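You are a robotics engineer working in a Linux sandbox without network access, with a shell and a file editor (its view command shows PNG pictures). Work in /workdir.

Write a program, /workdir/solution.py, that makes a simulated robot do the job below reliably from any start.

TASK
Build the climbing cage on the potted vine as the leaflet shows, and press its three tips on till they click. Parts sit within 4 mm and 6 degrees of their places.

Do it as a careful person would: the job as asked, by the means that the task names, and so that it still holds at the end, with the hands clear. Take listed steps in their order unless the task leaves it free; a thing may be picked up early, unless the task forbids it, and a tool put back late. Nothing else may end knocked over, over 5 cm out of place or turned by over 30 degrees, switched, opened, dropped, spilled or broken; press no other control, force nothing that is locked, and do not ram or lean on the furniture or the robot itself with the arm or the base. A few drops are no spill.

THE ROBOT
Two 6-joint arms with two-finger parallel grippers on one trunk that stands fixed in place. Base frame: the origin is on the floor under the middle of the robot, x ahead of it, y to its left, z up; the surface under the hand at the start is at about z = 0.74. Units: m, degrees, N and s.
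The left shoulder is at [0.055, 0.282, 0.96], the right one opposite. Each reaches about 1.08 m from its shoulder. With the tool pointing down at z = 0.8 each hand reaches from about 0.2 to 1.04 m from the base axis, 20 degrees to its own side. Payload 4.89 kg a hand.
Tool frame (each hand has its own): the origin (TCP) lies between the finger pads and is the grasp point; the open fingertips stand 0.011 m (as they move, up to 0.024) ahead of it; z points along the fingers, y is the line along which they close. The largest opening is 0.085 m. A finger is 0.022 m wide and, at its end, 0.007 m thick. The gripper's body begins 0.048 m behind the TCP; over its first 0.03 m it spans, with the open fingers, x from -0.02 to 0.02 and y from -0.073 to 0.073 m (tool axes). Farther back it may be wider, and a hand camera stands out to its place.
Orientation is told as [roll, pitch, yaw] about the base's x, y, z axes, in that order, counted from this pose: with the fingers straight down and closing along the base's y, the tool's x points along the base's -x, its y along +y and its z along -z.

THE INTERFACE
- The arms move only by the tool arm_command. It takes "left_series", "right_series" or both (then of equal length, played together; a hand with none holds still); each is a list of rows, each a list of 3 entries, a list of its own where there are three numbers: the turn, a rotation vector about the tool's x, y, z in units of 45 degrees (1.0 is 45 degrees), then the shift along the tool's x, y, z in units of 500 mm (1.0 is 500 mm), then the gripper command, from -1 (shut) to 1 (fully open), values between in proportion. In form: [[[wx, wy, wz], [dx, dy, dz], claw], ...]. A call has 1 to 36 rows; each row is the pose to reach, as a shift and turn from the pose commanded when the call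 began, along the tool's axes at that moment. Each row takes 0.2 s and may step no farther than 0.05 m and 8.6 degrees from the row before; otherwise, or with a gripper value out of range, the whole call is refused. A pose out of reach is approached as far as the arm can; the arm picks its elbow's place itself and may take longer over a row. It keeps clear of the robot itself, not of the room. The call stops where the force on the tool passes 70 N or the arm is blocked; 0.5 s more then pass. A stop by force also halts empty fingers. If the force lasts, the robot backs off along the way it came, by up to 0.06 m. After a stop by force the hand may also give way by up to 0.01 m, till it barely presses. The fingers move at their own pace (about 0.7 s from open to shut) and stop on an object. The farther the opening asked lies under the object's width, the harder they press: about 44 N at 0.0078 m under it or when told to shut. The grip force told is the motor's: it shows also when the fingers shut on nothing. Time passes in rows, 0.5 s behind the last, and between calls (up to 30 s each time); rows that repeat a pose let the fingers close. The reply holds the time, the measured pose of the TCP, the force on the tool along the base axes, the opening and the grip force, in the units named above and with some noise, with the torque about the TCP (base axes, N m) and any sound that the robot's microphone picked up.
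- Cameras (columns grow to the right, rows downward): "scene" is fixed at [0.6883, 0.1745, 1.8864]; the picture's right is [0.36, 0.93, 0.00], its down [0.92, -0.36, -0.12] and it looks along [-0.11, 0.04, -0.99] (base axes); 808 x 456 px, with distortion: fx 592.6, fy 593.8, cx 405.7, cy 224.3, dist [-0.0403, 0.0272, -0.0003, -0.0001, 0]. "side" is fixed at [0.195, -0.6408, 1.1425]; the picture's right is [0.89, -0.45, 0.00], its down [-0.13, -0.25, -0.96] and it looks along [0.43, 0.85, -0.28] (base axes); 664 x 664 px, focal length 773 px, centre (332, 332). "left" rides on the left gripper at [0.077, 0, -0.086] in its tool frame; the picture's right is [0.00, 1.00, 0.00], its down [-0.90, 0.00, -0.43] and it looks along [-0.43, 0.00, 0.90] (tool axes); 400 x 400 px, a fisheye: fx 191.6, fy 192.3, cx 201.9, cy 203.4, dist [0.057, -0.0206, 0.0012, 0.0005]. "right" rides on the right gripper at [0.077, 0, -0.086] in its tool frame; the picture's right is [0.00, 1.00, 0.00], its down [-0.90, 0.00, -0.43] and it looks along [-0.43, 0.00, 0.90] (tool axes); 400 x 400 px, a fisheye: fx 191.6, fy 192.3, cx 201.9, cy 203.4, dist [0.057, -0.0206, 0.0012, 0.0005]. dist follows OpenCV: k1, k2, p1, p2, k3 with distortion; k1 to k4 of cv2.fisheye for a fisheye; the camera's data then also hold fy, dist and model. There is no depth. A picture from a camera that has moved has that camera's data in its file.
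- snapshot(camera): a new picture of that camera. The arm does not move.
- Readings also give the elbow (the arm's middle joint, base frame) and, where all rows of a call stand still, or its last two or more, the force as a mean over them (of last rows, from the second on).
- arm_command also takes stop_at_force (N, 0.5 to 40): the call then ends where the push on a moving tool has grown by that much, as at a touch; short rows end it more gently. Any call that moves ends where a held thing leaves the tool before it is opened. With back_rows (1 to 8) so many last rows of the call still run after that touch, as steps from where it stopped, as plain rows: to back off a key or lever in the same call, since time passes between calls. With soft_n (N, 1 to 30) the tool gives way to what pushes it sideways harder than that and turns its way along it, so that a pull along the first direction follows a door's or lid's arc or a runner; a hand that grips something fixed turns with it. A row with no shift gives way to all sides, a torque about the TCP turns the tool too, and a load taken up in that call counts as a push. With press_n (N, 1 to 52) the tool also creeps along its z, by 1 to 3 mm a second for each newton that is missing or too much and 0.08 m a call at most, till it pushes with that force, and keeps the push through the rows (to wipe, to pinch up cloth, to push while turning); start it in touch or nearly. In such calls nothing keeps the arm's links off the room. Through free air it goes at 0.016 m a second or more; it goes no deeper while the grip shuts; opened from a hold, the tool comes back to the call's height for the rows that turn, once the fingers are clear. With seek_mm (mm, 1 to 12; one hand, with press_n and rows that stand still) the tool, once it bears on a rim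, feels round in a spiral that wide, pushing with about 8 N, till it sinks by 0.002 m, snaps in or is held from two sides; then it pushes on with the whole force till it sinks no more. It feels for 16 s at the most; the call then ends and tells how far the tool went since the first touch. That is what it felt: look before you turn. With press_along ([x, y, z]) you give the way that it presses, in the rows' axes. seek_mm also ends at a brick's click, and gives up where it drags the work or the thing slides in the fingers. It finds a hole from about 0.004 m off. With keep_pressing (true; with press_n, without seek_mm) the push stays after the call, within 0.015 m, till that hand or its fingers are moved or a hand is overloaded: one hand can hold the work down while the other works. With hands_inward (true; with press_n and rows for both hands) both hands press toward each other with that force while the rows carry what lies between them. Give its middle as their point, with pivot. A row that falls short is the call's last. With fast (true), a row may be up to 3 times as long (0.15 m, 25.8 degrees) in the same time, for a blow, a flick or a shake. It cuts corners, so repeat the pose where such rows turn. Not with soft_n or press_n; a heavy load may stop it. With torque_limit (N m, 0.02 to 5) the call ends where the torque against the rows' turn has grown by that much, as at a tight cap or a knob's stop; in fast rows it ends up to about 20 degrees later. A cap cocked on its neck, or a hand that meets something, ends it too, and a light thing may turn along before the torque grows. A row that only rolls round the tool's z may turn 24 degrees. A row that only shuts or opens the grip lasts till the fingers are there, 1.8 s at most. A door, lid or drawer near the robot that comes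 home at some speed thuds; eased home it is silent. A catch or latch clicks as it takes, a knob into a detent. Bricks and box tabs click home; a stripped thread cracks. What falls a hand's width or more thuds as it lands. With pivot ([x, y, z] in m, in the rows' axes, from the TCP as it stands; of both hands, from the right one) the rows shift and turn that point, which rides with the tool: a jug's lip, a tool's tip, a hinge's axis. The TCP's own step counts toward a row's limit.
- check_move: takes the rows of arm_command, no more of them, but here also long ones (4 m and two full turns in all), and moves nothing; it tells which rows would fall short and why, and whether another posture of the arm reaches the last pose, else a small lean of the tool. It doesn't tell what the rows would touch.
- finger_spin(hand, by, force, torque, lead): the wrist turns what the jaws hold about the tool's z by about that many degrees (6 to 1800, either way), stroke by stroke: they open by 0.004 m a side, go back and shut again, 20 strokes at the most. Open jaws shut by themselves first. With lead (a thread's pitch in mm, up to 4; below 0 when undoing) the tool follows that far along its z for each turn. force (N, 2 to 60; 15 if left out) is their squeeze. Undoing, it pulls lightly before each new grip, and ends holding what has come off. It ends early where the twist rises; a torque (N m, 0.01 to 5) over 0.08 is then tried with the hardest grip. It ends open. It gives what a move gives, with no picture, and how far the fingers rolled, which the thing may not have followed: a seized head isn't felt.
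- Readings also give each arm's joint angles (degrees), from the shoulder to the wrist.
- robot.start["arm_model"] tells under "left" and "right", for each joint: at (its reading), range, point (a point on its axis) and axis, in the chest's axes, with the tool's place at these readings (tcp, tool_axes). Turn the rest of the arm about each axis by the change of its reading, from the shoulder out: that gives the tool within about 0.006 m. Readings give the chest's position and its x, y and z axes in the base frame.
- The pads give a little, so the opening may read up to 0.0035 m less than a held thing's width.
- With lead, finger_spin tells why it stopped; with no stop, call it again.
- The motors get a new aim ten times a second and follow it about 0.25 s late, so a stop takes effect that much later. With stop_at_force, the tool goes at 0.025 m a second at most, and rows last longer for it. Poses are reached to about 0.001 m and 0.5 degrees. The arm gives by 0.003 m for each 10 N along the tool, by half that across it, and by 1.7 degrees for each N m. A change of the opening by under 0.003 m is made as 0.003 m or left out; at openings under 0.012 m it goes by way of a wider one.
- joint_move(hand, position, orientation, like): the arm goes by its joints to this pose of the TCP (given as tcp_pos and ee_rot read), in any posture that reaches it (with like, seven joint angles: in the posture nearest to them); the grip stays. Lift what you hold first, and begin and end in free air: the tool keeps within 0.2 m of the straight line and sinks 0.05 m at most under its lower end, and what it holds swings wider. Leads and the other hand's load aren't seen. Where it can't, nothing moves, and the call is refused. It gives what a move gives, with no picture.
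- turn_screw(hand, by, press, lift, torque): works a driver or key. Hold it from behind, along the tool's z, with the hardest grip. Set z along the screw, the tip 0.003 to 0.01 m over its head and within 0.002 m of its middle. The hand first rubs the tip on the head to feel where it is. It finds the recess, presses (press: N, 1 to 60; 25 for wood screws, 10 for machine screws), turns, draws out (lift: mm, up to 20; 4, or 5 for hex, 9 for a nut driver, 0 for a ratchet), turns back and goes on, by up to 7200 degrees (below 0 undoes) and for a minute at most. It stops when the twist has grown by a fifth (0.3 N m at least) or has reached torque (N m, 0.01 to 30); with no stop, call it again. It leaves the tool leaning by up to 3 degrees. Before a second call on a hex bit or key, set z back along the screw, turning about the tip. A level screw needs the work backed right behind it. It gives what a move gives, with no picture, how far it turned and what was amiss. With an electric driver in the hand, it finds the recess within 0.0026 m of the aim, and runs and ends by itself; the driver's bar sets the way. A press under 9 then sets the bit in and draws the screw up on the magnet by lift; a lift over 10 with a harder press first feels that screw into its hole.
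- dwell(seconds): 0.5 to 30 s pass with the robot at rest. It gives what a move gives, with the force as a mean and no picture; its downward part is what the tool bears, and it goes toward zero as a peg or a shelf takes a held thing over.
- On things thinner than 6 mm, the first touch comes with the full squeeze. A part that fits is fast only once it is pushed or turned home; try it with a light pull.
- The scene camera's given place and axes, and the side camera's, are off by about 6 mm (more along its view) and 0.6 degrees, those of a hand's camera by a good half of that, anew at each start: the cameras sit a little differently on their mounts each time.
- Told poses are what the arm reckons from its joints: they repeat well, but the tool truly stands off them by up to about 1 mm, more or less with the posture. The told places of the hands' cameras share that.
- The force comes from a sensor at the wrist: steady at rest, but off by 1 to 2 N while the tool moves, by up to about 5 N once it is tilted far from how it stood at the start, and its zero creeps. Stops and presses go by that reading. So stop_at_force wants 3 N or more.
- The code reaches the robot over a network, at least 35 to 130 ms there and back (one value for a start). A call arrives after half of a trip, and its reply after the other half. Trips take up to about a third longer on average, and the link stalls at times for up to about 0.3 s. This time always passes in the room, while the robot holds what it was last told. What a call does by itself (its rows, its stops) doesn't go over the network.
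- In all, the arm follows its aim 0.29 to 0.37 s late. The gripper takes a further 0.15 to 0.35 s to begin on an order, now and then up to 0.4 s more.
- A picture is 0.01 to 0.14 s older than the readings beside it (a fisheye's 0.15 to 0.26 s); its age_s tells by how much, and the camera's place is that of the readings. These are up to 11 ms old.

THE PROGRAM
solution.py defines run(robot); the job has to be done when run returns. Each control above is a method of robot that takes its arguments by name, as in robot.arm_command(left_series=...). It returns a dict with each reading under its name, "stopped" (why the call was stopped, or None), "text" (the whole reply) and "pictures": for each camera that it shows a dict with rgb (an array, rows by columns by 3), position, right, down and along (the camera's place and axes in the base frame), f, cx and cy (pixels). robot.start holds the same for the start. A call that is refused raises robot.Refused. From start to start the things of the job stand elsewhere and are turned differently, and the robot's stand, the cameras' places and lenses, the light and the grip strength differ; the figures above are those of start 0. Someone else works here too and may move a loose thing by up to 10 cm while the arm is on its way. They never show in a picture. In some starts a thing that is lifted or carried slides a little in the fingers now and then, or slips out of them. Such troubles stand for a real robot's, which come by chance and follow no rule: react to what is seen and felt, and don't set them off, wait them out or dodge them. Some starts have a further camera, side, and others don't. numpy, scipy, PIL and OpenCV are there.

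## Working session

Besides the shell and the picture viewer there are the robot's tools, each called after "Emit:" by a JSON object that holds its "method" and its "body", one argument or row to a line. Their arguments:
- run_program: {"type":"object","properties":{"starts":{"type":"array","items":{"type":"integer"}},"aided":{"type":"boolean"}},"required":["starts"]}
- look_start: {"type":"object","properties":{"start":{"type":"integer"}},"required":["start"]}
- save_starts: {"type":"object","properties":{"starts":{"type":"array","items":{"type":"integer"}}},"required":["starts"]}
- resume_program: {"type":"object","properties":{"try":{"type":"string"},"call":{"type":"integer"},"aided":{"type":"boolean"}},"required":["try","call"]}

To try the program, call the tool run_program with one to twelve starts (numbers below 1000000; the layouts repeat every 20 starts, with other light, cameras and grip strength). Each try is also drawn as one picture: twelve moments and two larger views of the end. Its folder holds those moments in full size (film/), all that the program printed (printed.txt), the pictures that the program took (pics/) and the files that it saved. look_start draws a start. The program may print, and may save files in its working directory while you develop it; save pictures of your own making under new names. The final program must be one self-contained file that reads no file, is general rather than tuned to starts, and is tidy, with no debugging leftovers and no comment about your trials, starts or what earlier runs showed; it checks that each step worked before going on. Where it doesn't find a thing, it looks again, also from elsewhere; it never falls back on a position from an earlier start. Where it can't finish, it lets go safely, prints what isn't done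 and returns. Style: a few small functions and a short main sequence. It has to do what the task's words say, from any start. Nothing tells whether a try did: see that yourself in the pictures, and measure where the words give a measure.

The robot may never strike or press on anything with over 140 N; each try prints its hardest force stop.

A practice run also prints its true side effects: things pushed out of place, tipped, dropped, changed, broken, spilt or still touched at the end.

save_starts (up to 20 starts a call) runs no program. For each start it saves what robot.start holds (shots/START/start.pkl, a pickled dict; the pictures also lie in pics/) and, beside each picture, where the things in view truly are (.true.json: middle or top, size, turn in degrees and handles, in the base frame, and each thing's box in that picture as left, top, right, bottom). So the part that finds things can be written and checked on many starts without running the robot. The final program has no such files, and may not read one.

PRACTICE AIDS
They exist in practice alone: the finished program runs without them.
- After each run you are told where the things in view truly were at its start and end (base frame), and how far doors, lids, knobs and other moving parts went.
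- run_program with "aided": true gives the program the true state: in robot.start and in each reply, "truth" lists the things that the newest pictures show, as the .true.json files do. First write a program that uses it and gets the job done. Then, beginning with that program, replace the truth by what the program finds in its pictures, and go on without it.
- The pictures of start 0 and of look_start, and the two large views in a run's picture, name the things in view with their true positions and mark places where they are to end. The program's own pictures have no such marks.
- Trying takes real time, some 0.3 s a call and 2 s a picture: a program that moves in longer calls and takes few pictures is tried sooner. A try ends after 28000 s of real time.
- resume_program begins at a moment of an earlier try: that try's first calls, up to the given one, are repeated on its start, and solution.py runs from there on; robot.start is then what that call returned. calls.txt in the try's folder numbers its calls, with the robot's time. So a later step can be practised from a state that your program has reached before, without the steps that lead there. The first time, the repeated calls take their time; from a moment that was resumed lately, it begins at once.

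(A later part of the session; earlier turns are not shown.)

View /workdir/v/scene_8.png

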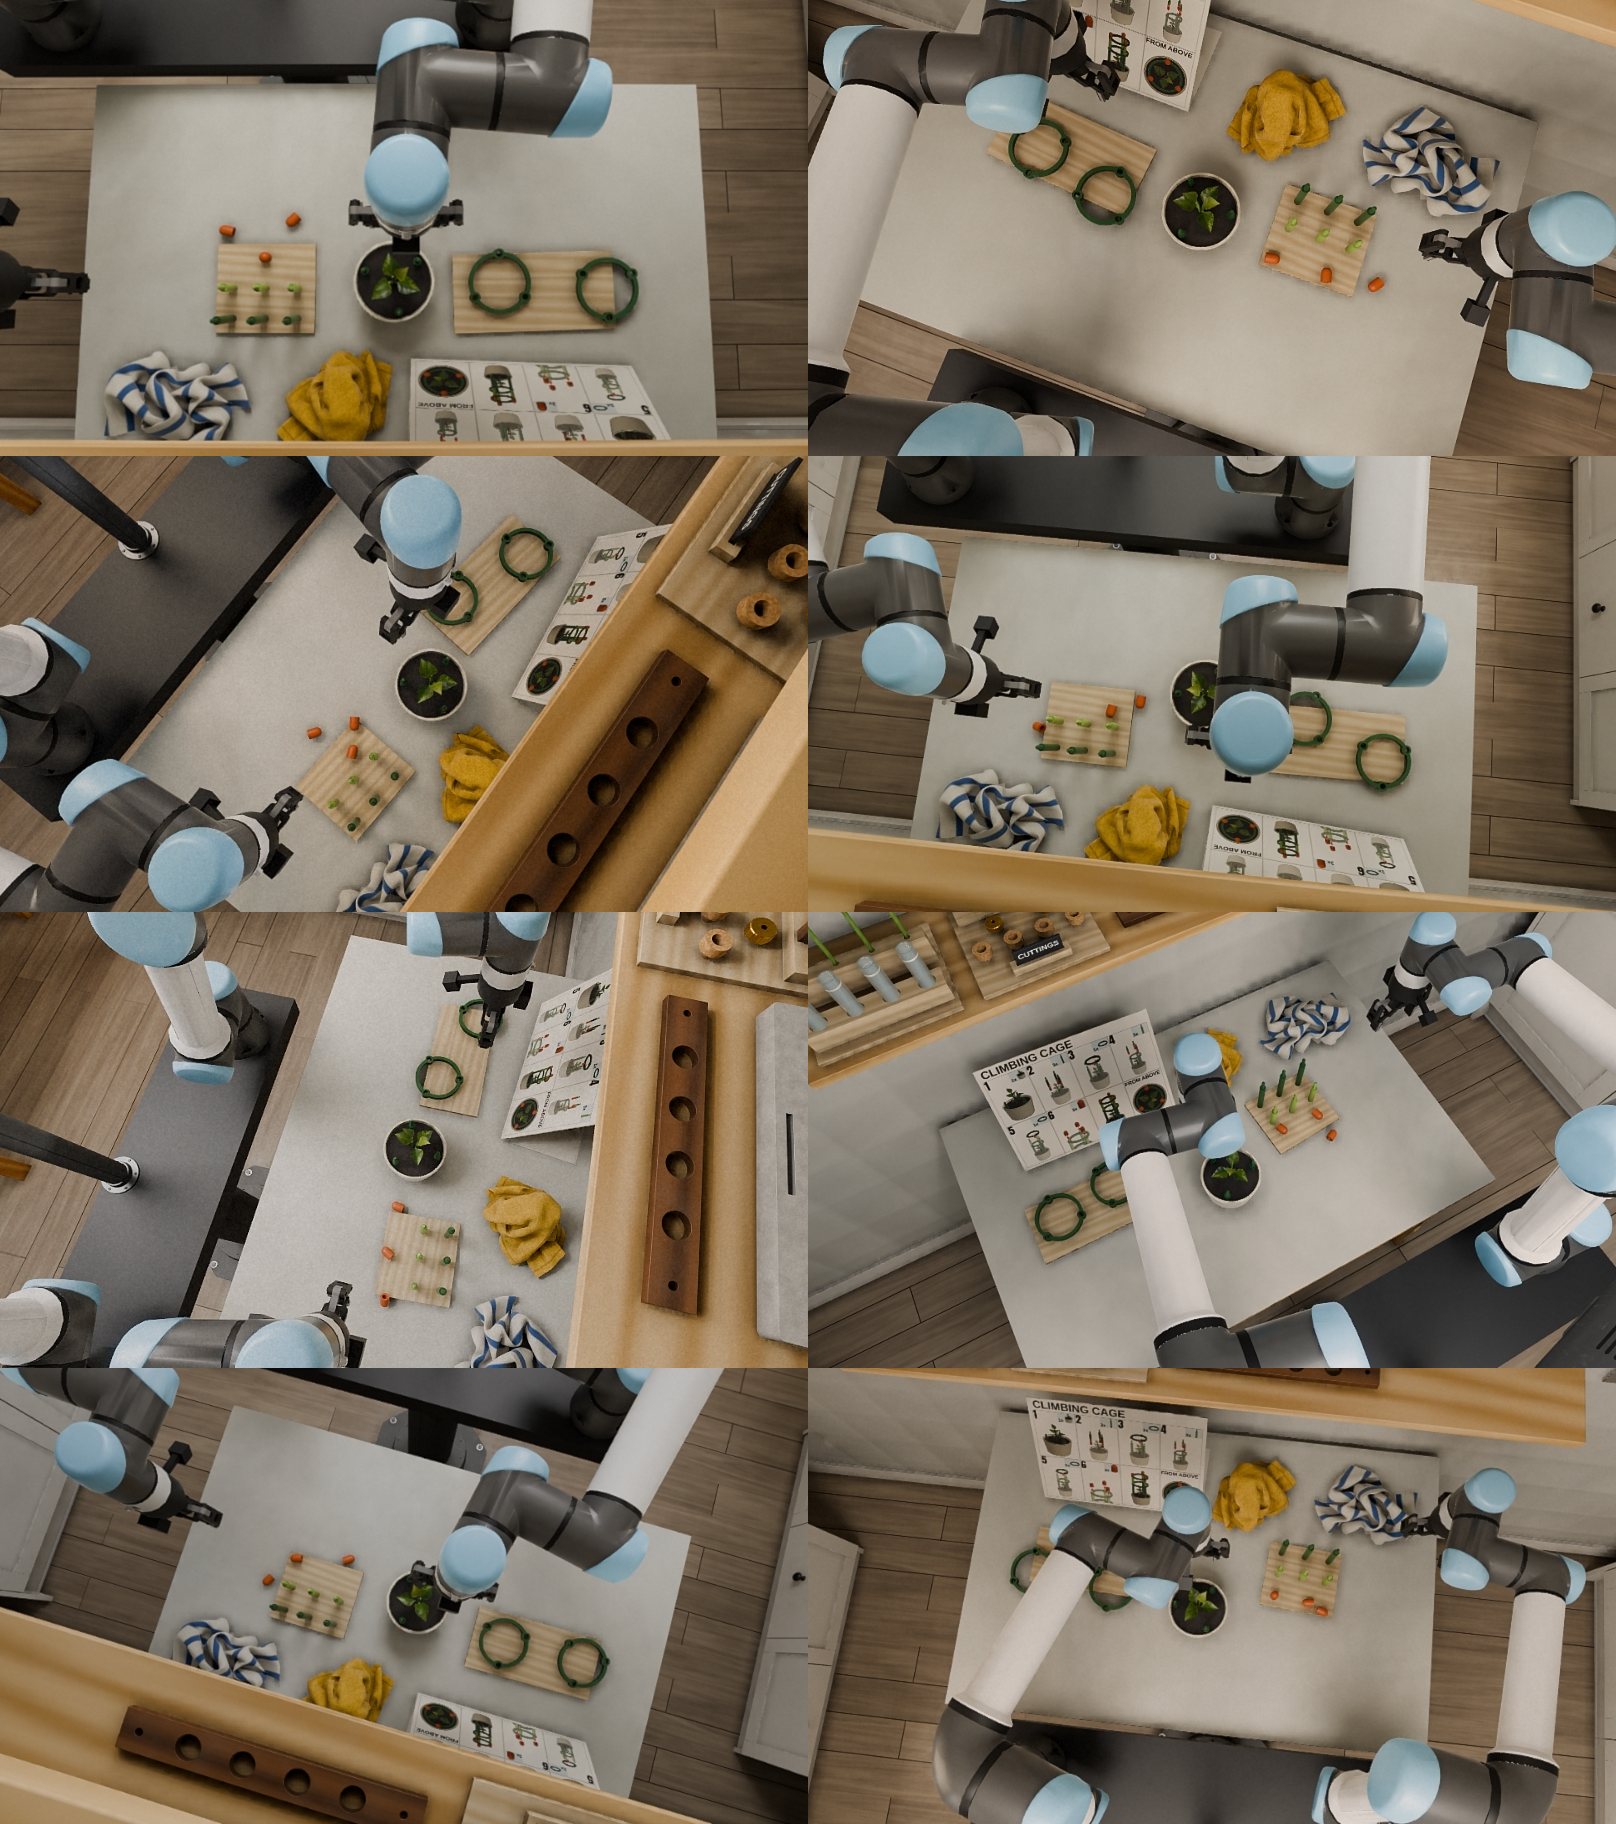

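View /workdir/v/a.png

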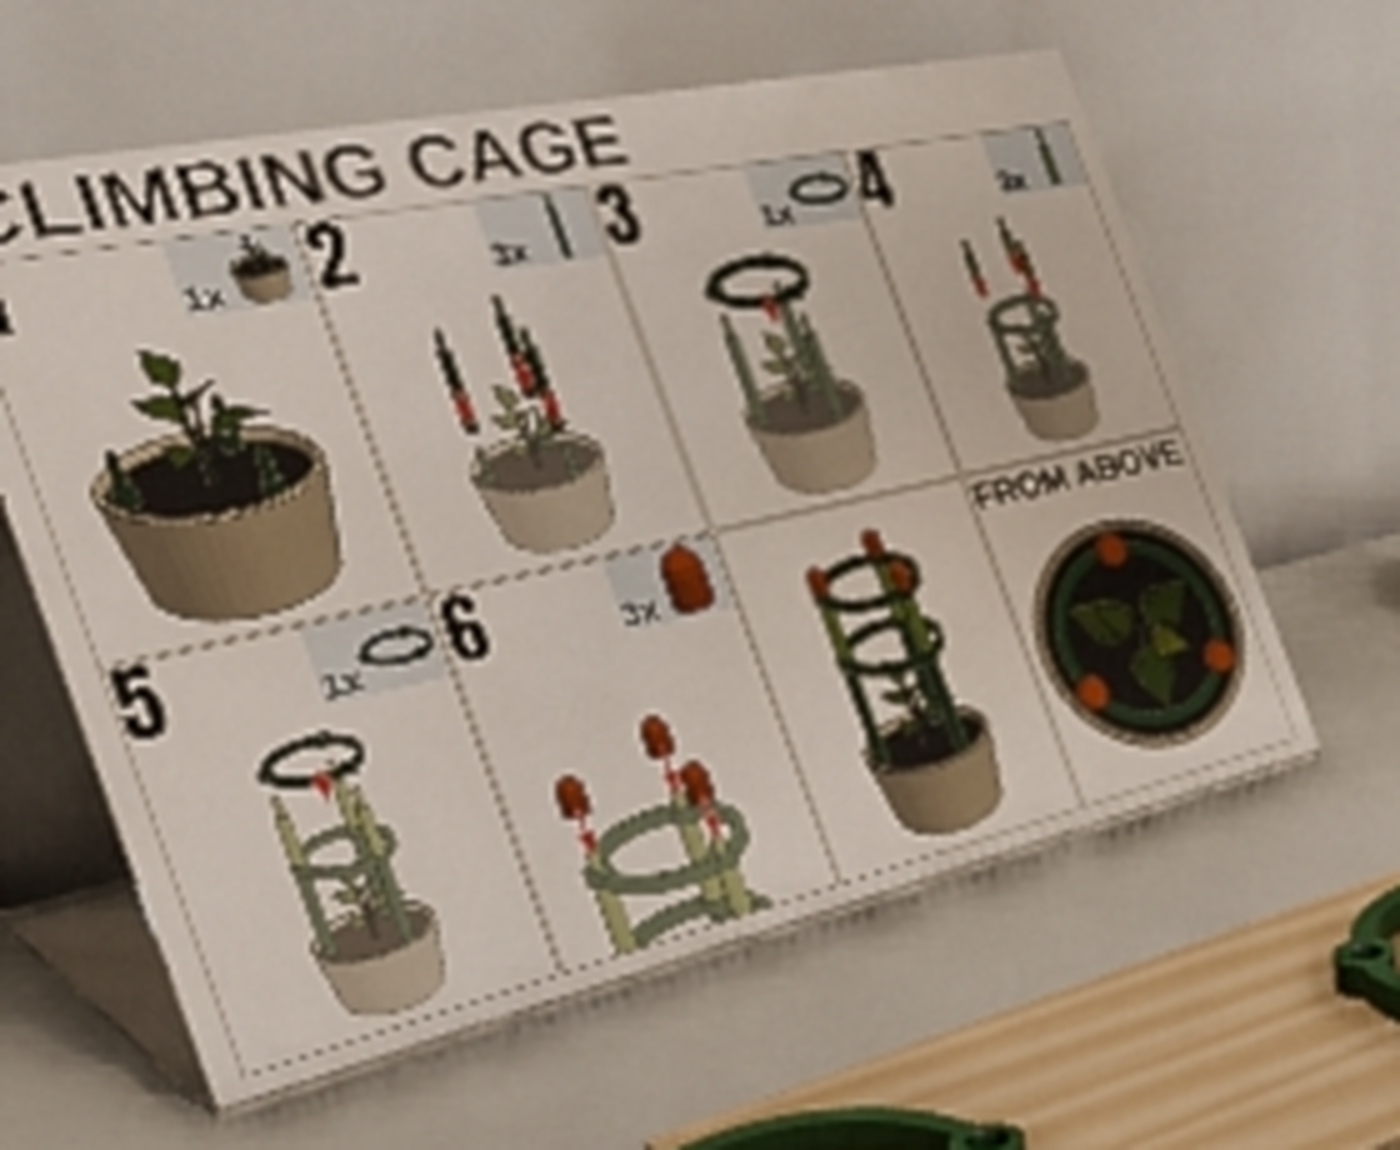

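```bash
cd /workdir; mkdir -p dev; cat > dev/cam.py <<'E'
import numpy as np, cv2, json, pickle
def load(path):
    c=json.load(open(path+'.json'))
    for k in ('position','right','down','along'): c[k]=np.array(c[k])
    c['rgb']=cv2.imread(path+'.png')[:,:,::-1].copy()
    return c
def Rm(c): return np.array([c['right'],c['down'],c['along']]).T
def K(c): return np.array([[c['f'],0,c['cx']],[0,c.get('fy',c['f']),c['cy']],[0,0,1]])
def ray(c,uv):
    uv=np.array(uv,float).reshape(-1,1,2)
    if c.get('model')=='fisheye': n=cv2.fisheye.undistortPoints(uv,K(c),np.array(c['dist']))
    else: n=cv2.undistortPoints(uv,K(c),np.array(c.get('dist',[0,0,0,0,0]),float))
    n=np.c_[n.reshape(-1,2),np.ones(len(uv))]
    return n@Rm(c).T
def onz(c,uv,z):
    d=ray(c,uv); return c['position']+d*((z-c['position'][2])/d[:,2])[:,None]
def proj(c,P):
    q=(np.array(P,float).reshape(-1,3)-c['position'])@Rm(c)
    if c.get('model')=='fisheye': return cv2.fisheye.projectPoints(q.reshape(-1,1,3),np.zeros(3),np.zeros(3),K(c),np.array(c['dist']))[0].reshape(-1,2)
    return cv2.projectPoints(q,np.zeros(3),np.zeros(3),K(c),np.array(c.get('dist',[0,0,0,0,0]),float))[0].reshape(-1,2)
E
python3 - <<'E'
import sys; sys.path.insert(0,'dev')
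from cam import *
c=load('shots/0/pics/000_scene'); print(onz(c,[(141,455),(807,196),(450,332)],1.376))
c=load('shots/8/pics/000_scene'); print(onz(c,[(0,440),(807,440)],1.376))
c=load('shots/2/pics/000_scene'); print(onz(c,[(543,0),(480,455)],1.376))
c=load('shots/12/pics/000_scene'); print(onz(c,[(622,0),(575,455)],1.376))
c=load('shots/14/pics/000_scene'); print(onz(c,[(0,1624-1368),(807,1815-1368)],1.376))
c=load('shots/13/pics/000_scene'); print(onz(c,[(0,1087-912),(1240-808,3)],1.35))
c=load('shots/15/pics/000_scene'); print(onz(c,[(0,1390-1368),(1585-808,1442-1368)],1.35))
c=load('shots/8/pics/000_scene'); print('table',onz(c,[(97,86),(696,86),(76,435),(716,435)],.74))
c=load('shots/1/pics/000_scene'); print('table',onz(c,[(954-808,356),(1479-808,430),(1478-808,125),(1035-808,90)],.74))
c=load('shots/7/pics/000_scene'); print('table',onz(c,[(955-808,1762-1368),(1479-808,1719-1368),(1416-808,1424-1368),(969-808,1454-1368)],.74))
for i in range(20):
    d=pickle.load(open(f'shots/{i}/start.pkl','rb'))
    print(i,[ (round(float(p['f']),1),round(float(p['cx']),1),p['rgb'].shape[0]) for k,p in d['pictures'].items() if k in('left','right')], d['arm_model']['left']['point'][0], d['arm_model']['right']['point'][0], d['pictures']['left']['dist'], d['left_joint angles'][-3:])
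E
```

```text
[[ 0.72952897 -0.07934979  1.376     ]
 [ 0.73507878  0.53742022  1.376     ]
 [ 0.72872745  0.19916447  1.376     ]]
[[ 0.72454373 -0.09993542  1.376     ]
 [ 0.73080043  0.58370613  1.376     ]]
[[ 0.7786943   0.4830851   1.376     ]
 [ 0.77784595 -0.0440978   1.376     ]]
[[ 0.77566844  0.41158228  1.376     ]
 [ 0.7813252  -0.10922956  1.376     ]]
[[ 0.83965686 -0.30460829  1.376     ]
 [ 0.79125882  0.59501648  1.376     ]]
[[ 0.79941776  0.75543908  1.35      ]
 [ 0.79557613 -0.0088235   1.35      ]]
[[ 0.71242567  0.75091402  1.35      ]
 [ 0.74064481 -0.54831754  1.35      ]]
table [[ 0.17736397 -0.37880203  0.74      ]
 [ 0.18858824  0.83847001  0.74      ]
 [ 0.86159144 -0.38239616  0.74      ]
 [ 0.87245847  0.83028317  0.74      ]]
table [[ 0.17668327  0.77335141  0.74      ]
 [ 0.17943553 -0.44093243  0.74      ]
 [ 0.9666867  -0.45153548  0.74      ]
 [ 0.90874036  0.75980037  0.74      ]]
table [[ 0.24000234  0.79567823  0.74      ]
 [ 0.24995311 -0.42076541  0.74      ]
 [ 1.05499502 -0.4178471   0.74      ]
 [ 1.04810895  0.8116595   0.74      ]]
0 [(191.6, 201.9, 400), (191.6, 201.9, 400)] [0.06, 0.42, 0.0] [0.06, -0.42, 0.0] [ 0.057  -0.0206  0.0012  0.0005] [93.3, 90.0, 1.9]
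1 [(191.6, 201.9, 400), (191.6, 201.9, 400)] [0.06, 0.42, 0.0] [0.06, -0.42, 0.0] [ 0.057  -0.0206  0.0012  0.0005] [100.1, 90.0, 7.9]
2 [(191.6, 201.9, 400), (191.6, 201.9, 400)] [0.06, 0.42, 0.0] [0.06, -0.42, 0.0] [ 0.057  -0.0206  0.0012  0.0005] [105.7, 90.0, -4.0]
3 [(191.6, 201.9, 400), (191.6, 201.9, 400)] [0.06, 0.42, 0.0] [0.06, -0.42, 0.0] [ 0.057  -0.0206  0.0012  0.0005] [103.8, 89.8, -11.5]
4 [(191.6, 201.9, 400), (191.6, 201.9, 400)] [0.06, 0.42, 0.0] [0.06, -0.42, 0.0] [ 0.057  -0.0206  0.0012  0.0005] [102.0, 90.0, -8.2]
5 [(191.6, 201.9, 400), (191.6, 201.9, 400)] [0.06, 0.42, 0.0] [0.06, -0.42, 0.0] [ 0.057  -0.0206  0.0012  0.0005] [97.6, 90.0, 2.3]
6 [(191.6, 201.9, 400), (191.6, 201.9, 400)] [0.06, 0.42, 0.0] [0.06, -0.42, 0.0] [ 0.057  -0.0206  0.0012  0.0005] [104.3, 90.0, 4.4]
7 [(191.6, 201.9, 400), (191.6, 201.9, 400)] [0.06, 0.42, 0.0] [0.06, -0.42, 0.0] [ 0.057  -0.0206  0.0012  0.0005] [93.6, 90.1, -9.8]
8 [(191.6, 201.9, 400), (191.6, 201.9, 400)] [0.06, 0.42, 0.0] [0.06, -0.42, 0.0] [ 0.057  -0.0206  0.0012  0.0005] [97.2, 90.0, 4.8]
9 [(191.6, 201.9, 400), (191.6, 201.9, 400)] [0.06, 0.42, 0.0] [0.06, -0.42, 0.0] [ 0.057  -0.0206  0.0012  0.0005] [101.7, 90.0, -14.8]
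10 [(191.6, 201.9, 400), (191.6, 201.9, 400)] [0.06, 0.42, 0.0] [0.06, -0.42, 0.0] [ 0.057  -0.0206  0.0012  0.0005] [96.2, 90.0, 14.0]
11 [(191.6, 201.9, 400), (191.6, 201.9, 400)] [0.06, 0.42, 0.0] [0.06, -0.42, 0.0] [ 0.057  -0.0206  0.0012  0.0005] [94.4, 90.0, -0.9]
12 [(191.6, 201.9, 400), (191.6, 201.9, 400)] [0.06, 0.42, 0.0] [0.06, -0.42, 0.0] [ 0.057  -0.0206  0.0012  0.0005] [100.1, 90.0, -13.4]
13 [(191.6, 201.9, 400), (191.6, 201.9, 400)] [0.06, 0.42, 0.0] [0.06, -0.42, 0.0] [ 0.057  -0.0206  0.0012  0.0005] [101.2, 90.0, 11.0]
14 [(191.6, 201.9, 400), (191.6, 201.9, 400)] [0.06, 0.42, 0.0] [0.06, -0.42, 0.0] [ 0.057  -0.0206  0.0012  0.0005] [99.5, 90.0, 11.4]
15 [(191.6, 201.9, 400), (191.6, 201.9, 400)] [0.06, 0.42, 0.0] [0.06, -0.42, 0.0] [ 0.057  -0.0206  0.0012  0.0005] [96.9, 90.0, 20.6]
16 [(191.6, 201.9, 400), (191.6, 201.9, 400)] [0.06, 0.42, 0.0] [0.06, -0.42, 0.0] [ 0.057  -0.0206  0.0012  0.0005] [91.5, 90.0, 2.3]
17 [(191.6, 201.9, 400), (191.6, 201.9, 400)] [0.06, 0.42, 0.0] [0.06, -0.42, 0.0] [ 0.057  -0.0206  0.0012  0.0005] [106.9, 90.0, 4.5]
18 [(191.6, 201.9, 400), (191.6, 201.9, 400)] [0.06, 0.42, 0.0] [0.06, -0.42, 0.0] [ 0.057  -0.0206  0.0012  0.0005] [103.0, 89.9, 4.1]
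19 [(191.6, 201.9, 400), (191.6, 201.9, 400)] [0.06, 0.42, 0.0] [0.06, -0.42, 0.0] [ 0.057  -0.0206  0.0012  0.0005] [99.2, 90.0, 15.7]
```

```bash
cd /workdir; cat > dev/base0.py <<'E'
import numpy as np, cv2, time, json
from scipy.spatial.transform import Rotation as Rot
R0=np.diag([-1.,1,-1])
def ori(yaw=0,tilt=0,spin=0):
    "fingers lean outward by tilt toward azimuth yaw; spin about tool z"
    return Rot.from_euler('yz',[-tilt,yaw],degrees=True).as_matrix()@R0@Rot.from_euler('z',spin,degrees=True).as_matrix()
class Arm:
    def __init__(s,robot,name): s.r=robot; s.n=name; s.st=robot.start; s.claw=1.
    def pose(s):
        return np.array(s.st[s.n+'_tcp_pos']), Rot.from_euler('xyz',s.st[s.n+'_ee_rot'],degrees=True).as_matrix()@R0
    def go(s,p=None,R=None,claw=None,step=.04,hold=0,**kw):
        p0,R1=s.pose(); p=p0 if p is None else np.array(p,float); R=R1 if R is None else R
        if claw is not None: s.claw=claw
        d=R1.T@(p-p0); w=Rot.from_matrix(R1.T@R).as_rotvec(degrees=True)
        n=int(max(1,np.ceil(np.linalg.norm(d)/step),np.ceil(np.linalg.norm(w)/8)))
        rows=[[list(w*k/n/45),list(d*k/n/.5),s.claw] for k in range(1,n+1)]
        rows+=[rows[-1]]*hold
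        s.st=s.r.arm_command(**{s.n+'_series':rows},**kw)
        q,Q=s.pose()
        print(s.n,'t',s.st['time'],'err mm',np.round((q-p)*1e3,1),'deg',np.round(Rot.from_matrix(Q@R.T).as_rotvec(degrees=True),2),'F',s.st[s.n+'_ft_force'],'T',s.st[s.n+'_ft_torque'],'gap',s.st[s.n+'_finger_gap'],s.st[s.n+'_gripper_force'],s.st['stopped'],[l for l in s.st['text'].split('\n') if 'sound' in l or 'hear' in l])
        return s.st
    def grip(s,claw):
        s.claw=claw
        s.st=s.r.arm_command(**{s.n+'_series':[[[0,0,0],[0,0,0],claw]]})
        print(s.n,'grip',s.st[s.n+'_finger_gap'],s.st[s.n+'_gripper_force'],s.st[s.n+'_ft_force'],s.st['stopped'])
    def snap(s,cam=None):
        return s.r.snapshot(camera=cam or s.n)
def truth(st,name): return [t for t in st['truth'] if t['name']==name]
E
cat dev/base0.py - > solution.py <<'E'
def run(robot):
    L=Arm(robot,'left'); Rr=Arm(robot,'right')
    print(type(robot.start['truth']), str(robot.start['truth'])[:600])
    print([m for m in dir(robot) if not m.startswith('_')])
    st=L.go([.50,.50,.93],ori(0,0))
    print(st.keys(), list(st['pictures'].keys())); print(st['text'])
    s=L.snap(); print(s.keys(), s['text'])
    L.go([.54,.39,.81]); L.snap()
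    L.go([.54,.39,.81],ori(60,0)); L.snap()
    L.go([.58,.45,.93],ori(0,0))
    L.go([.66,.45,.93],ori(0,50)); L.snap()
    L.go([.55,.45,1.0],ori(0,0))
    L.go([.58,.157,.95],ori(0,0)); L.snap()
    L.go([.55,.157,.93],ori(0,30)); L.snap()
    L.go([.52,.157,.90],ori(0,45)); L.snap(); L.snap('side')
    L.go([.45,.45,1.1],ori(0,0))
    Rr.go([.55,-.07,.93],ori(0,0)); Rr.snap()
    Rr.go([.50,-.07,.82],ori(0,0)); Rr.snap()
    Rr.go([.50,-.07,.85],ori(0,30)); Rr.snap()
    Rr.go([.50,-.15,.85],ori(0,30),claw=-.5); Rr.snap();Rr.snap('side')
    Rr.go([.45,-.25,.90],ori(0,0),claw=-1); Rr.snap();Rr.snap('side')
    Rr.go([.45,-.25,.90],ori(-27,0),claw=-1); Rr.snap('side')
    Rr.go([.45,-.25,.90],ori(63,0),claw=-.3); Rr.snap('side')
    print(robot.check_move(right_series=[[[0,0,0],[0,0,-1.5],1]])['text'])
E
```

```text
(no output)
```

Emit:
{"method": "run_program", "body": {
  "starts": [0],
  "aided": true
}}

```text
start 0: the program ran to its end; ended at 36 s after 35 calls; force stops 0; side effects: none; picture: runs/002_start0/film.png
truly, at the start (base frame, m): potted vine middle [0.599, 0.157, 0.825], turned 26.0 degrees; long stake middle [0.648, -0.008, 0.813], turned -90.0 degrees; long stake middle [0.648, -0.07, 0.813], turned -90.0 degrees; long stake middle [0.648, -0.132, 0.813], turned -90.0 degrees; cage hoop middle [0.597, 0.622, 0.755], turned 136.0 degrees; short stake middle [0.59, -0.008, 0.795], turned -90.0 degrees; short stake middle [0.59, -0.07, 0.795], turned -90.0 degrees; short stake middle [0.59, -0.132, 0.795], turned -90.0 degrees; cage hoop middle [0.538, 0.393, 0.755], turned 108.0 degrees; stake tip middle [0.521, -0.039, 0.759], turned -158.0 degrees; stake tip middle [0.494, -0.087, 0.753], turned -96.0 degrees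; stake tip middle [0.672, -0.18, 0.75], turned -155.0 degrees; stake board middle [0.59, -0.07, 0.753], turned -90.0 degrees; name plate middle [0.775, 0.39, 1.41], turned -90.0 degrees; tea towel middle [0.806, -0.232, 0.763], its own corners [[0.816, -0.094, 0.741], [0.737, -0.239, 0.741], [0.878, -0.34, 0.741], [0.884, -0.2, 0.752]], 23% lying open; hoop board middle [0.579, 0.468, 0.744], turned -90.0 degrees
truly, at the end (base frame, m): potted vine middle [0.599, 0.157, 0.825], turned 26.0 degrees; long stake middle [0.648, -0.008, 0.813], turned -90.0 degrees; long stake middle [0.648, -0.07, 0.813], turned -90.0 degrees; long stake middle [0.648, -0.132, 0.813], turned -90.0 degrees; cage hoop middle [0.597, 0.622, 0.755], turned 136.0 degrees; short stake middle [0.59, -0.008, 0.795], turned -90.0 degrees; short stake middle [0.59, -0.07, 0.795], turned -90.0 degrees; short stake middle [0.59, -0.132, 0.795], turned -90.0 degrees; cage hoop middle [0.538, 0.393, 0.755], turned 108.0 degrees; stake tip middle [0.521, -0.039, 0.759], turned -158.0 degrees; stake tip middle [0.494, -0.087, 0.753], turned -96.0 degrees; stake tip middle [0.672, -0.18, 0.75], turned -155.0 degrees; stake board middle [0.59, -0.07, 0.753], turned -90.0 degrees; hoop board middle [0.579, 0.468, 0.744], turned -90.0 degrees; tea towel middle [0.806, -0.232, 0.763], its own corners [[0.816, -0.094, 0.741], [0.737, -0.239, 0.741], [0.878, -0.34, 0.741], [0.884, -0.2, 0.752]], 23% lying open
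.0]
right_finger_gap: 0.0852
right_gripper_force: 0.1
right_joint angles: [9.8, 0.8, 0.0, 98.8, 99.5, 90.0, 9.8]
right_elbow: [0.0642, -0.4119, 1.3851]
left joints allow a turn about the tool's z of: [140.0, -200.0]
chest position: [-0.0001, 0.0001, 0.9601]
chest axes: [[1.0, 0.0, 0.0], [0.0, 1.0, 0.0001], [0.0, -0.0001, 1.0]]
dict_keys(['stopped', 'text', 'taken', 'truth', 'pictures']) taken
left t 4.2 err mm [ 0.6 -0.2 -1.1] deg [ 0.3 -0.  -0. ] F [0.2, 1.0, 0.7] T [-0.16, 0.03, 0.02] gap 0.0852 0.0 None []
left t 6.6 err mm [0.2 0.4 0. ] deg [ 0.09 -0.05  0.2 ] F [0.3, 0.4, 0.1] T [-0.05, 0.03, 0.02] gap 0.0852 0.0 None []
left t 9.0 err mm [0.5 0.7 0.3] deg [-0.3  0.1 -0.3] F [0.2, 0.1, 0.1] T [-0.03, 0.02, -0.01] gap 0.0852 0.0 None []
left t 11.1 err mm [-0.7  0.1 -0.3] deg [0.13 0.3  0.25] F [-1.7, 3.9, 1.8] T [-0.44, -0.02, -0.42] gap 0.0852 0.1 None []
left t 13.3 err mm [-0.6 -0.2 -0.4] deg [ 0.  -0.6  0.1] F [0.3, 0.4, 0.2] T [-0.05, 0.07, 0.0] gap 0.0852 0.0 None []
left t 15.8 err mm [-0.6  0.4 -0.8] deg [ 0.1  0.3 -0.2] F [-0.3, 0.6, 0.3] T [-0.09, -0.04, -0.01] gap 0.0852 0.0 None []
left t 17.4 err mm [ 0.1 -0.2  0.4] deg [-0.17 -0.1   0.1 ] F [-0.6, 2.4, 1.4] T [-0.32, 0.0, -0.17] gap 0.0852 0.0 None []
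left t 18.6 err mm [-0.2  0.   0.3] deg [-0.07  0.2   0.03] F [-1.0, 3.7, 1.5] T [-0.42, -0.01, -0.37] gap 0.0852 0.1 None []
left t 21.8 err mm [-0.4 -0.5  0.5] deg [-0.  -0.3 -0.2] F [-0.3, -0.2, 0.3] T [0.0, -0.04, 0.0] gap 0.0852 0.1 None []
right t 23.7 err mm [-0.6  0.  -0.2] deg [-0.2  0.1  0. ] F [0.2, 0.1, 0.0] T [-0.01, 0.03, 0.0] gap 0.0852 0.1 None []
right t 25.3 err mm [0.5 0.9 0.7] deg [0. 0. 0.] F [-0.1, 0.0, 0.6] T [0.02, -0.03, 0.0] gap 0.0852 0.1 None []
right t 27.0 err mm [ 0.2 -0.2 -0.5] deg [0.35 0.2  0.1 ] F [-0.1, 0.1, 1.1] T [-0.06, 0.06, -0.04] gap 0.0852 0.1 None []
right t 28.8 err mm [-0.2 -0.2  0.2] deg [-0.  -0.2 -0.1] F [-1.0, 0.4, 0.1] T [-0.08, -0.11, -0.05] gap 0.0207 0.1 None []
right t 30.5 err mm [ 0.  -0.1  0.7] deg [ 0.1 -0.4  0.1] F [0.2, -0.1, -0.1] T [0.01, 0.06, 0.02] gap 0.0 35.6 None []
right t 32.3 err mm [ 0.1  0.6 -0.6] deg [-0.31  0.27 -0.2 ] F [0.1, -0.5, -0.1] T [0.07, 0.03, 0.0] gap 0.0 34.8 None []
right t 35.5 err mm [-0.2 -0.3  0. ] deg [-0.04  0.13  0.2 ] F [-0.4, 0.0, -0.5] T [0.01, -0.06, 0.0] gap 0.03 0.2 None []
right hand would fall short: row 1 (row 1: joint 3 at its end (1 is at the shoulder); short by 0.174 m and 0.0 degrees; no clear posture reaches the last pose from here)
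```

```bash
cd /workdir; ls runs/002_start0 runs/002_start0/pics | tr '\n' ' '; head -c 2500 runs/002_start0/printed.txt; head -8 runs/002_start0/calls.txt | cut -c1-200; cat > dev/sheet.py <<'E'
import sys
from PIL import Image, ImageDraw
def sheet(files,out,n=3,size=600,crop=None):
    rows=(len(files)+n-1)//n
    im=Image.new('RGB',(size*n,size*rows))
    for j,f in enumerate(files):
        a=Image.open(f) if isinstance(f,str) else Image.fromarray(f)
        if crop: a=a.crop(crop)
        k=size/max(a.size); a=a.resize((int(a.size[0]*k),int(a.size[1]*k)),Image.BICUBIC)
        if isinstance(f,str): ImageDraw.Draw(a).text((3,3),f.split('/')[-1],fill=(255,255,0))
        im.paste(a,((j%n)*size,(j//n)*size))
    im.save(out)
if __name__=='__main__':
    sheet(sys.argv[3:],'/workdir/v/a.png',int(sys.argv[1]),int(sys.argv[2]))
E
python3 dev/sheet.py 4 450 $(ls runs/002_start0/pics/*left.png runs/002_start0/pics/*right.png | grep -v /000_)
```

```text
runs/002_start0: calls.txt film film.png pics printed.txt solution.py  runs/002_start0/pics: 000_left.json 000_left.png 000_right.json 000_right.png 000_scene.json 000_scene.png 000_side.json 000_side.png 002_left.json 002_left.png 004_left.json 004_left.png 007_left.json 007_left.png 010_left.json 010_left.png 014_left.json 014_left.png 016_left.json 016_left.png 019_left.json 019_left.png 020_side.json 020_side.png 024_right.json 024_right.png 026_right.json 026_right.png 028_right.json 028_right.png 031_right.json 031_right.png 032_side.json 032_side.png 034_right.json 034_right.png 035_side.json 035_side.png 037_side.json 037_side.png 040_side.json 040_side.png <class 'list'> [{'name': 'potted vine', 'centre': [0.599, 0.157, 0.825], 'size': [0.146, 0.146, 0.17], 'yaw': 26.0, 'tilt': 0, 'foot_top_z': [0.74, 0.91]}, {'name':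 'long stake', 'centre': [0.648, -0.008, 0.813], 'size': [0.016, 0.016, 0.128], 'yaw': -90.0, 'tilt': 0, 'foot_top_z': [0.749, 0.877]}, {'name': 'long stake', 'centre': [0.648, -0.07, 0.813], 'size': [0.016, 0.016, 0.128], 'yaw': -90.0, 'tilt': 0, 'foot_top_z': [0.749, 0.877]}, {'name': 'long stake', 'centre': [0.648, -0.132, 0.813], 'size': [0.016, 0.016, 0.128], 'yaw': -90.0, 'tilt': 0, 'foot_top_z': [0.749, 0.877]}, {'name': 'cage hoop', 'centr
['Refused', 'start']
left t 2.4 err mm [-0.7 -0.2  0.5] deg [-0.2  0.  -0.1] F [0.0, 0.4, 0.6] T [-0.07, -0.01, 0.02] gap 0.0852 0.1 None []
dict_keys(['stopped', 'text', 'time', 'left_tcp_pos', 'left_ee_rot', 'left_ft_force', 'left_ft_torque', 'left_finger_gap', 'left_gripper_force', 'left_joint angles', 'left_elbow', 'right_tcp_pos', 'right_ee_rot', 'right_ft_force', 'right_ft_torque', 'right_finger_gap', 'right_gripper_force', 'right_joint angles', 'right_elbow', "left joints allow a turn about the tool's z of", 'chest position', 'chest axes', 'truth', 'pictures']) []
time: 2.4
left_tcp_pos: [0.4993, 0.4998, 0.9305]
left_ee_rot: [-0.2, 0.0, -0.1]
left_ft_force: [0.0, 0.4, 0.6]
left_ft_torque: [-0.07, -0.01, 0.02]
left_finger_gap: 0.0852
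left_gripper_force: 0.1
left_joint angles: [-27.9, -0.5, 0.0, 123.3, 122.8, 89.8, -27.9]
left_elbow: [0.06, 0.4119, 1.3848]
right_tcp_pos: [0.522, -0.2044, 1.0778]
right_ee_rot: [0.0, 0.0, 0.0]
right_ft_force: [0.5, 0.2, -0.1]
right_ft_torque: [-0.04, 0.06, 0.0]
right_finger_gap: 0.0852
right_gripper_force: 0.1
right_joint angles: [9.8, 0.8, 0.0, 98.8, 99.5, 90.0, 9.8]
right_elbow: [0.0642, -0.4119, 1.3851]
left joints allow a turn about the tool's z of: [140.0, -200.0]
chest position: [-0.0001, 0.0001, 0.9601]
chest axes: [[1.0, 0.0, 0.0], [0.0, 1.0, 0.0001], [0.0, -0.0001, 1.0]]
dict_keys(['stopped', 'text', 'taken', 'truth', 'pictures']) taken
left t 4.2 err mm [ 0.6 -0.2 -1.1] deg [ 0.3 -0.  -0. ] F [0.2, 1.0, 0.7] T [-0.16, 0.03, 0.02] gap 0.0852 0.0 None []
left t 6.6 err mm [0.2 0.4 0. ] deg [ 0.09 -0.05  0.2 ] F [0.3, 0.4, 0.1] T [-0.05, 0.03, 0.02] gap 0.0852 0.0 None []
left t 9.0 err mm [0.5 0.7 0.3] deg [-0.3  0.1 -0.3] F [0.2, 0.1, 0.1] T [-0.03, 0.02, -0.01] gap 0.0852 0.0 None []
left t 11.1 err mm [-0.7  0.1 -0.3] deg [0.13 0.3  0.25] F [-1.7, 3.9, 1.8] T [-0.44, -0.02, -0.42] gap 0.0852 0.1 None []
l1 2.4 s arm_command
2 2.4 s snapshot
3 4.2 s arm_command
4 4.2 s snapshot
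5 6.6 s arm_command
6 6.7 s snapshot
7 9.0 s arm_command
8 11.1 s arm_command
```

View /workdir/v/a.png

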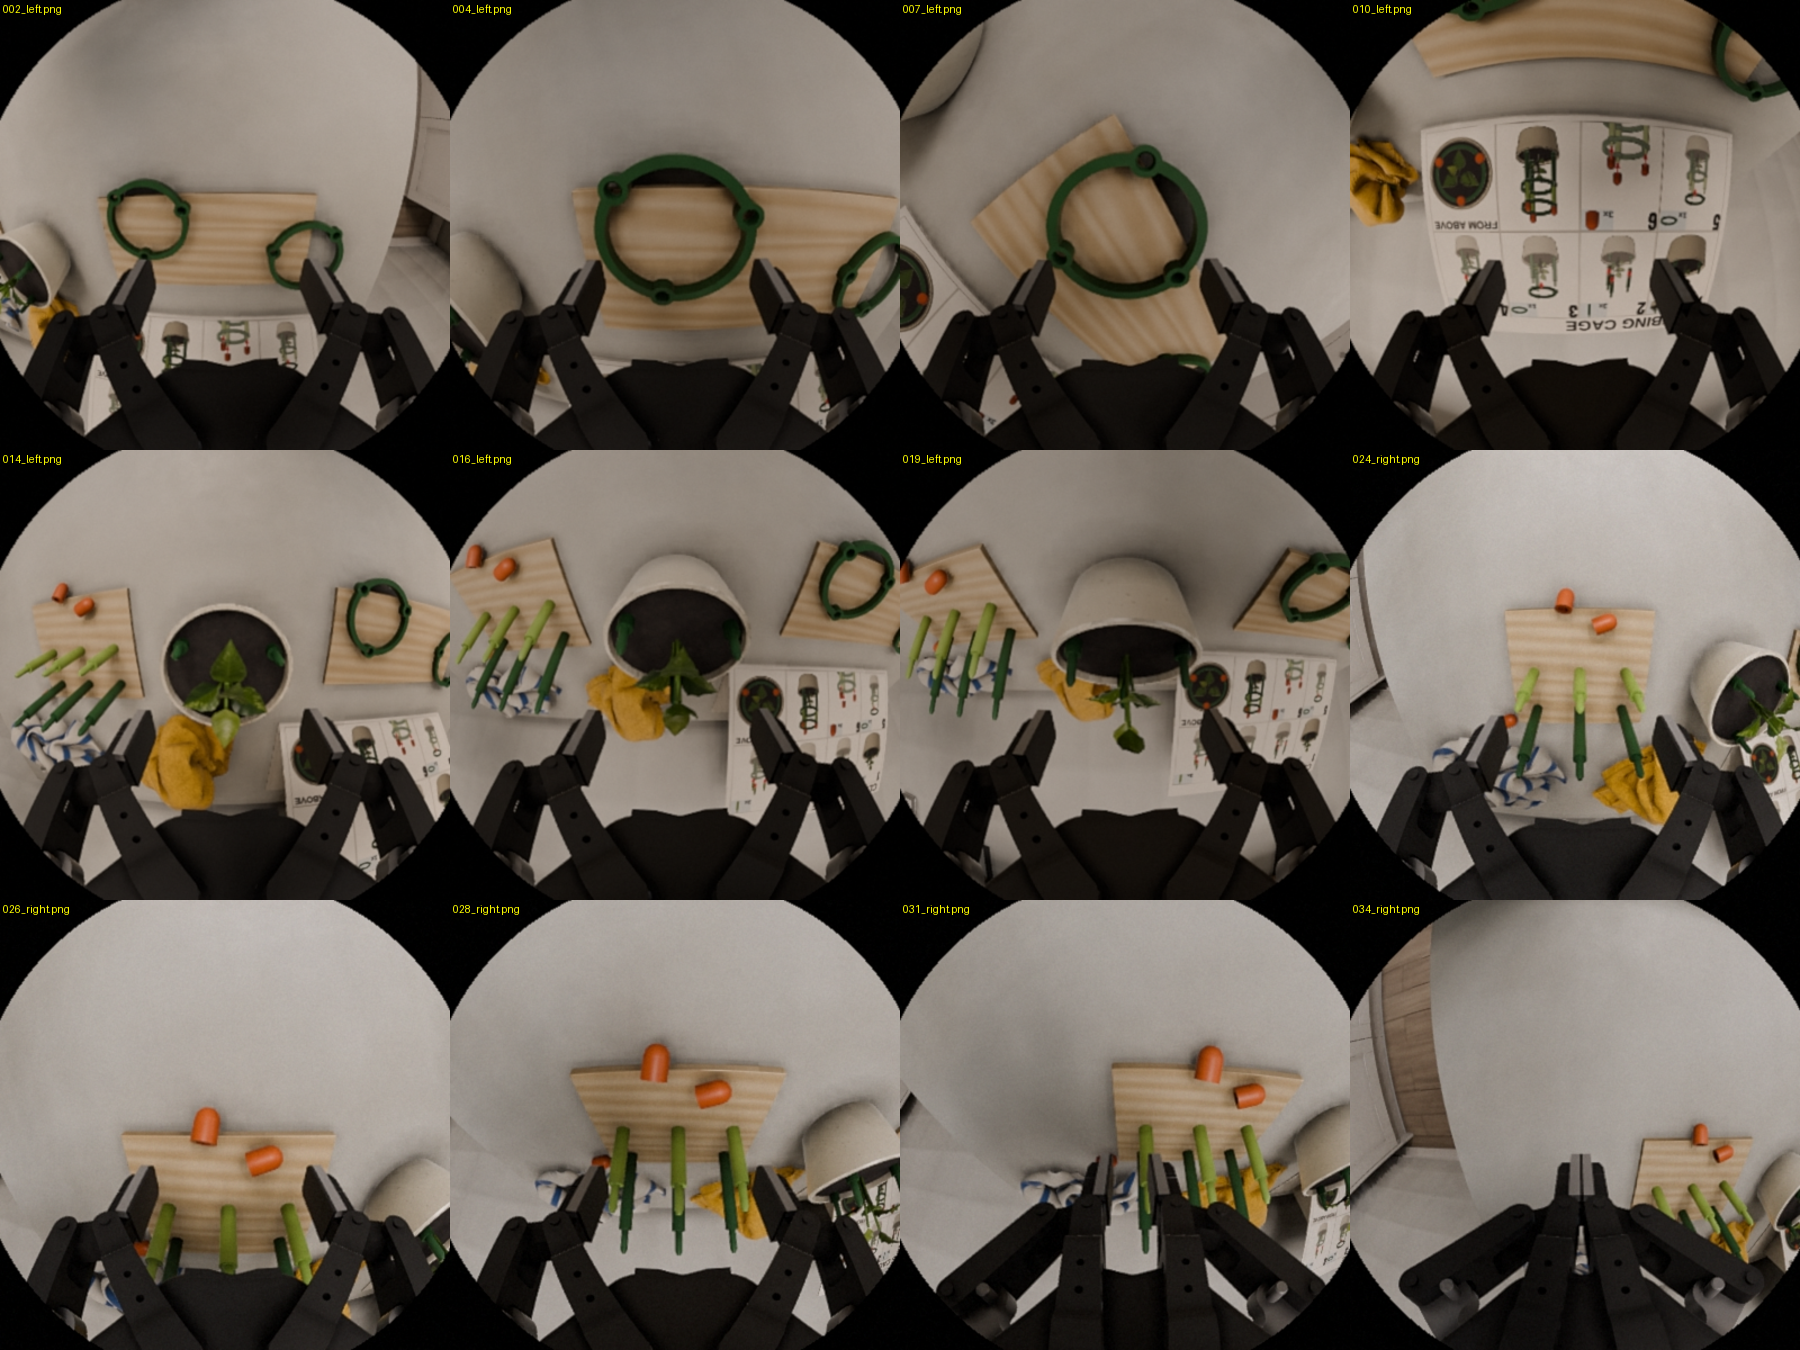

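```bash
cd /workdir; python3 - <<'E'
import sys; sys.path.insert(0,'dev')
from cam import *
from sheet import sheet
from scipy.spatial.transform import Rotation as Rot
R0=np.diag([-1.,1,-1])
ims=[]
for n,yaw,ax in (('037',-27,1),('040',63,0)):
    c=load(f'runs/002_start0/pics/{n}_side')
    R=Rot.from_euler('z',yaw,degrees=True).as_matrix()@R0; p=np.array([.45,-.25,.9])
    # rectified view on tool plane
    u,v=np.meshgrid(np.arange(-130,130,1/3)*1e-3,np.arange(-220,40,1/3)*1e-3)
    P=p+u[...,None]*R[:,ax]+v[...,None]*R[:,2]
    uv=proj(c,P.reshape(-1,3)).reshape(*u.shape,2).astype(np.float32)
    im=cv2.remap(c['rgb'],uv,None,cv2.INTER_CUBIC); im=(255*(im/255.)**.6).astype(np.uint8)
    for k in range(0,780,60):
        im[:,(k+30)%780]=(0,0,255); im[k,:]=(0,0,255)
    im[660]=(255,0,0); im[:,390]=(255,0,0)
    ims.append(im)
sheet(ims,'v/a.png',2,780)
E
```

```text
(no output)
```

View /workdir/v/a.png

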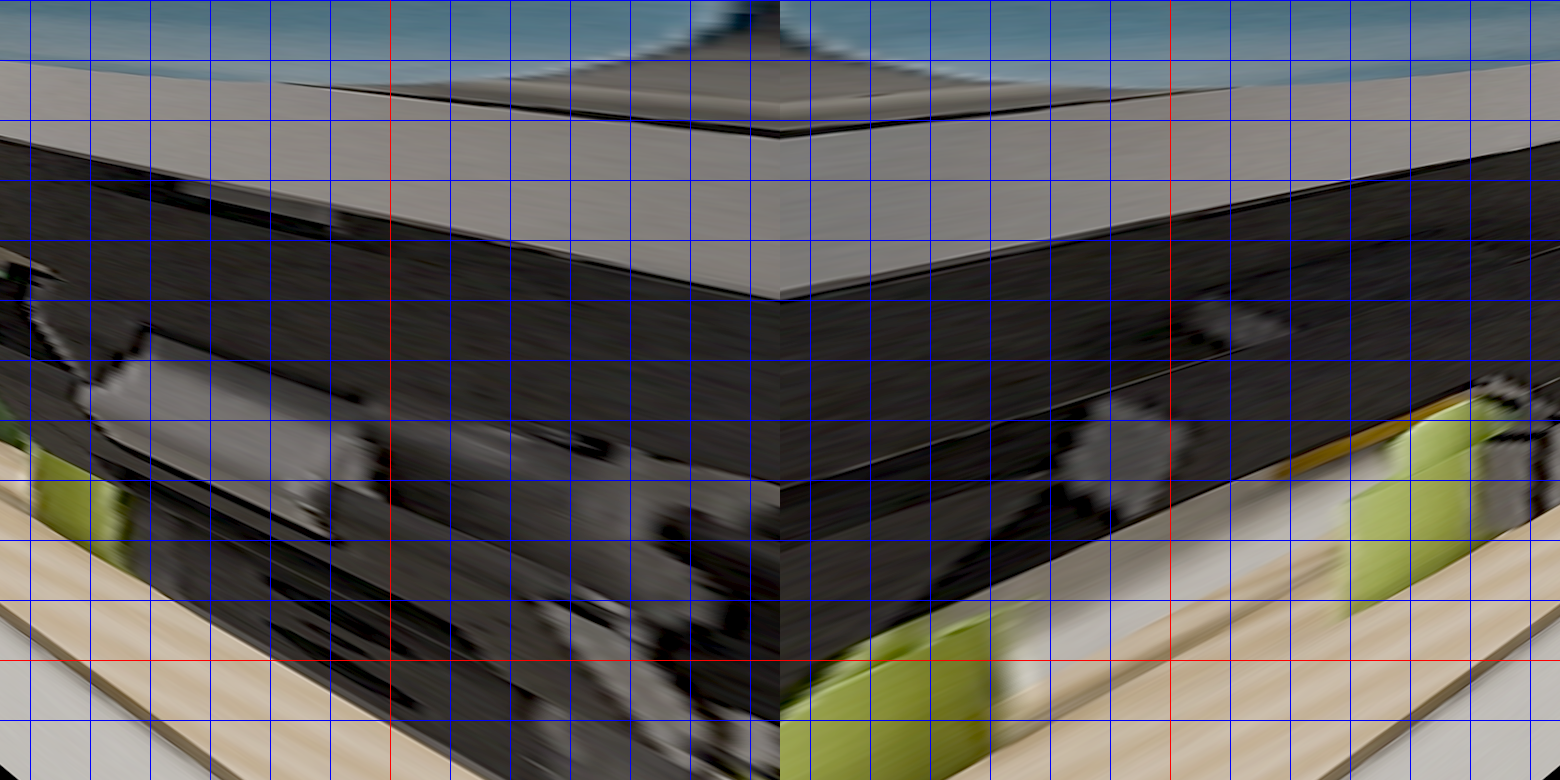

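```bash
cd /workdir; python3 - <<'E'
import sys; sys.path.insert(0,'dev')
from cam import *
from sheet import sheet
from scipy.spatial.transform import Rotation as Rot
R0=np.diag([-1.,1,-1])
ims=[]
for n,yaw,ax in (('037',-27,0),('040',63,1)):
    c=load(f'runs/002_start0/pics/{n}_side')
    R=Rot.from_euler('z',yaw,degrees=True).as_matrix()@R0; p=np.array([.45,-.25,.9])
    u,v=np.meshgrid(np.arange(-130,130,1/2.5)*1e-3,np.arange(-220,40,1/2.5)*1e-3)
    P=p+u[...,None]*R[:,ax]+v[...,None]*R[:,2]
    uv=proj(c,P.reshape(-1,3)).reshape(*u.shape,2).astype(np.float32)
    im=cv2.remap(c['rgb'],uv,None,cv2.INTER_CUBIC); im=(255*(im/255.)**.6).astype(np.uint8)
    for k in range(0,650,50):
        im[::2,(k+25)%650]=(0,0,255); im[k,::2]=(0,0,255)
    im[550]=(255,0,0); im[:,325]=(255,0,0)
    ims.append(im)
cv2.imwrite('v/a.png',np.hstack(ims)[:,:,::-1])
E
```

```text
(no output)
```

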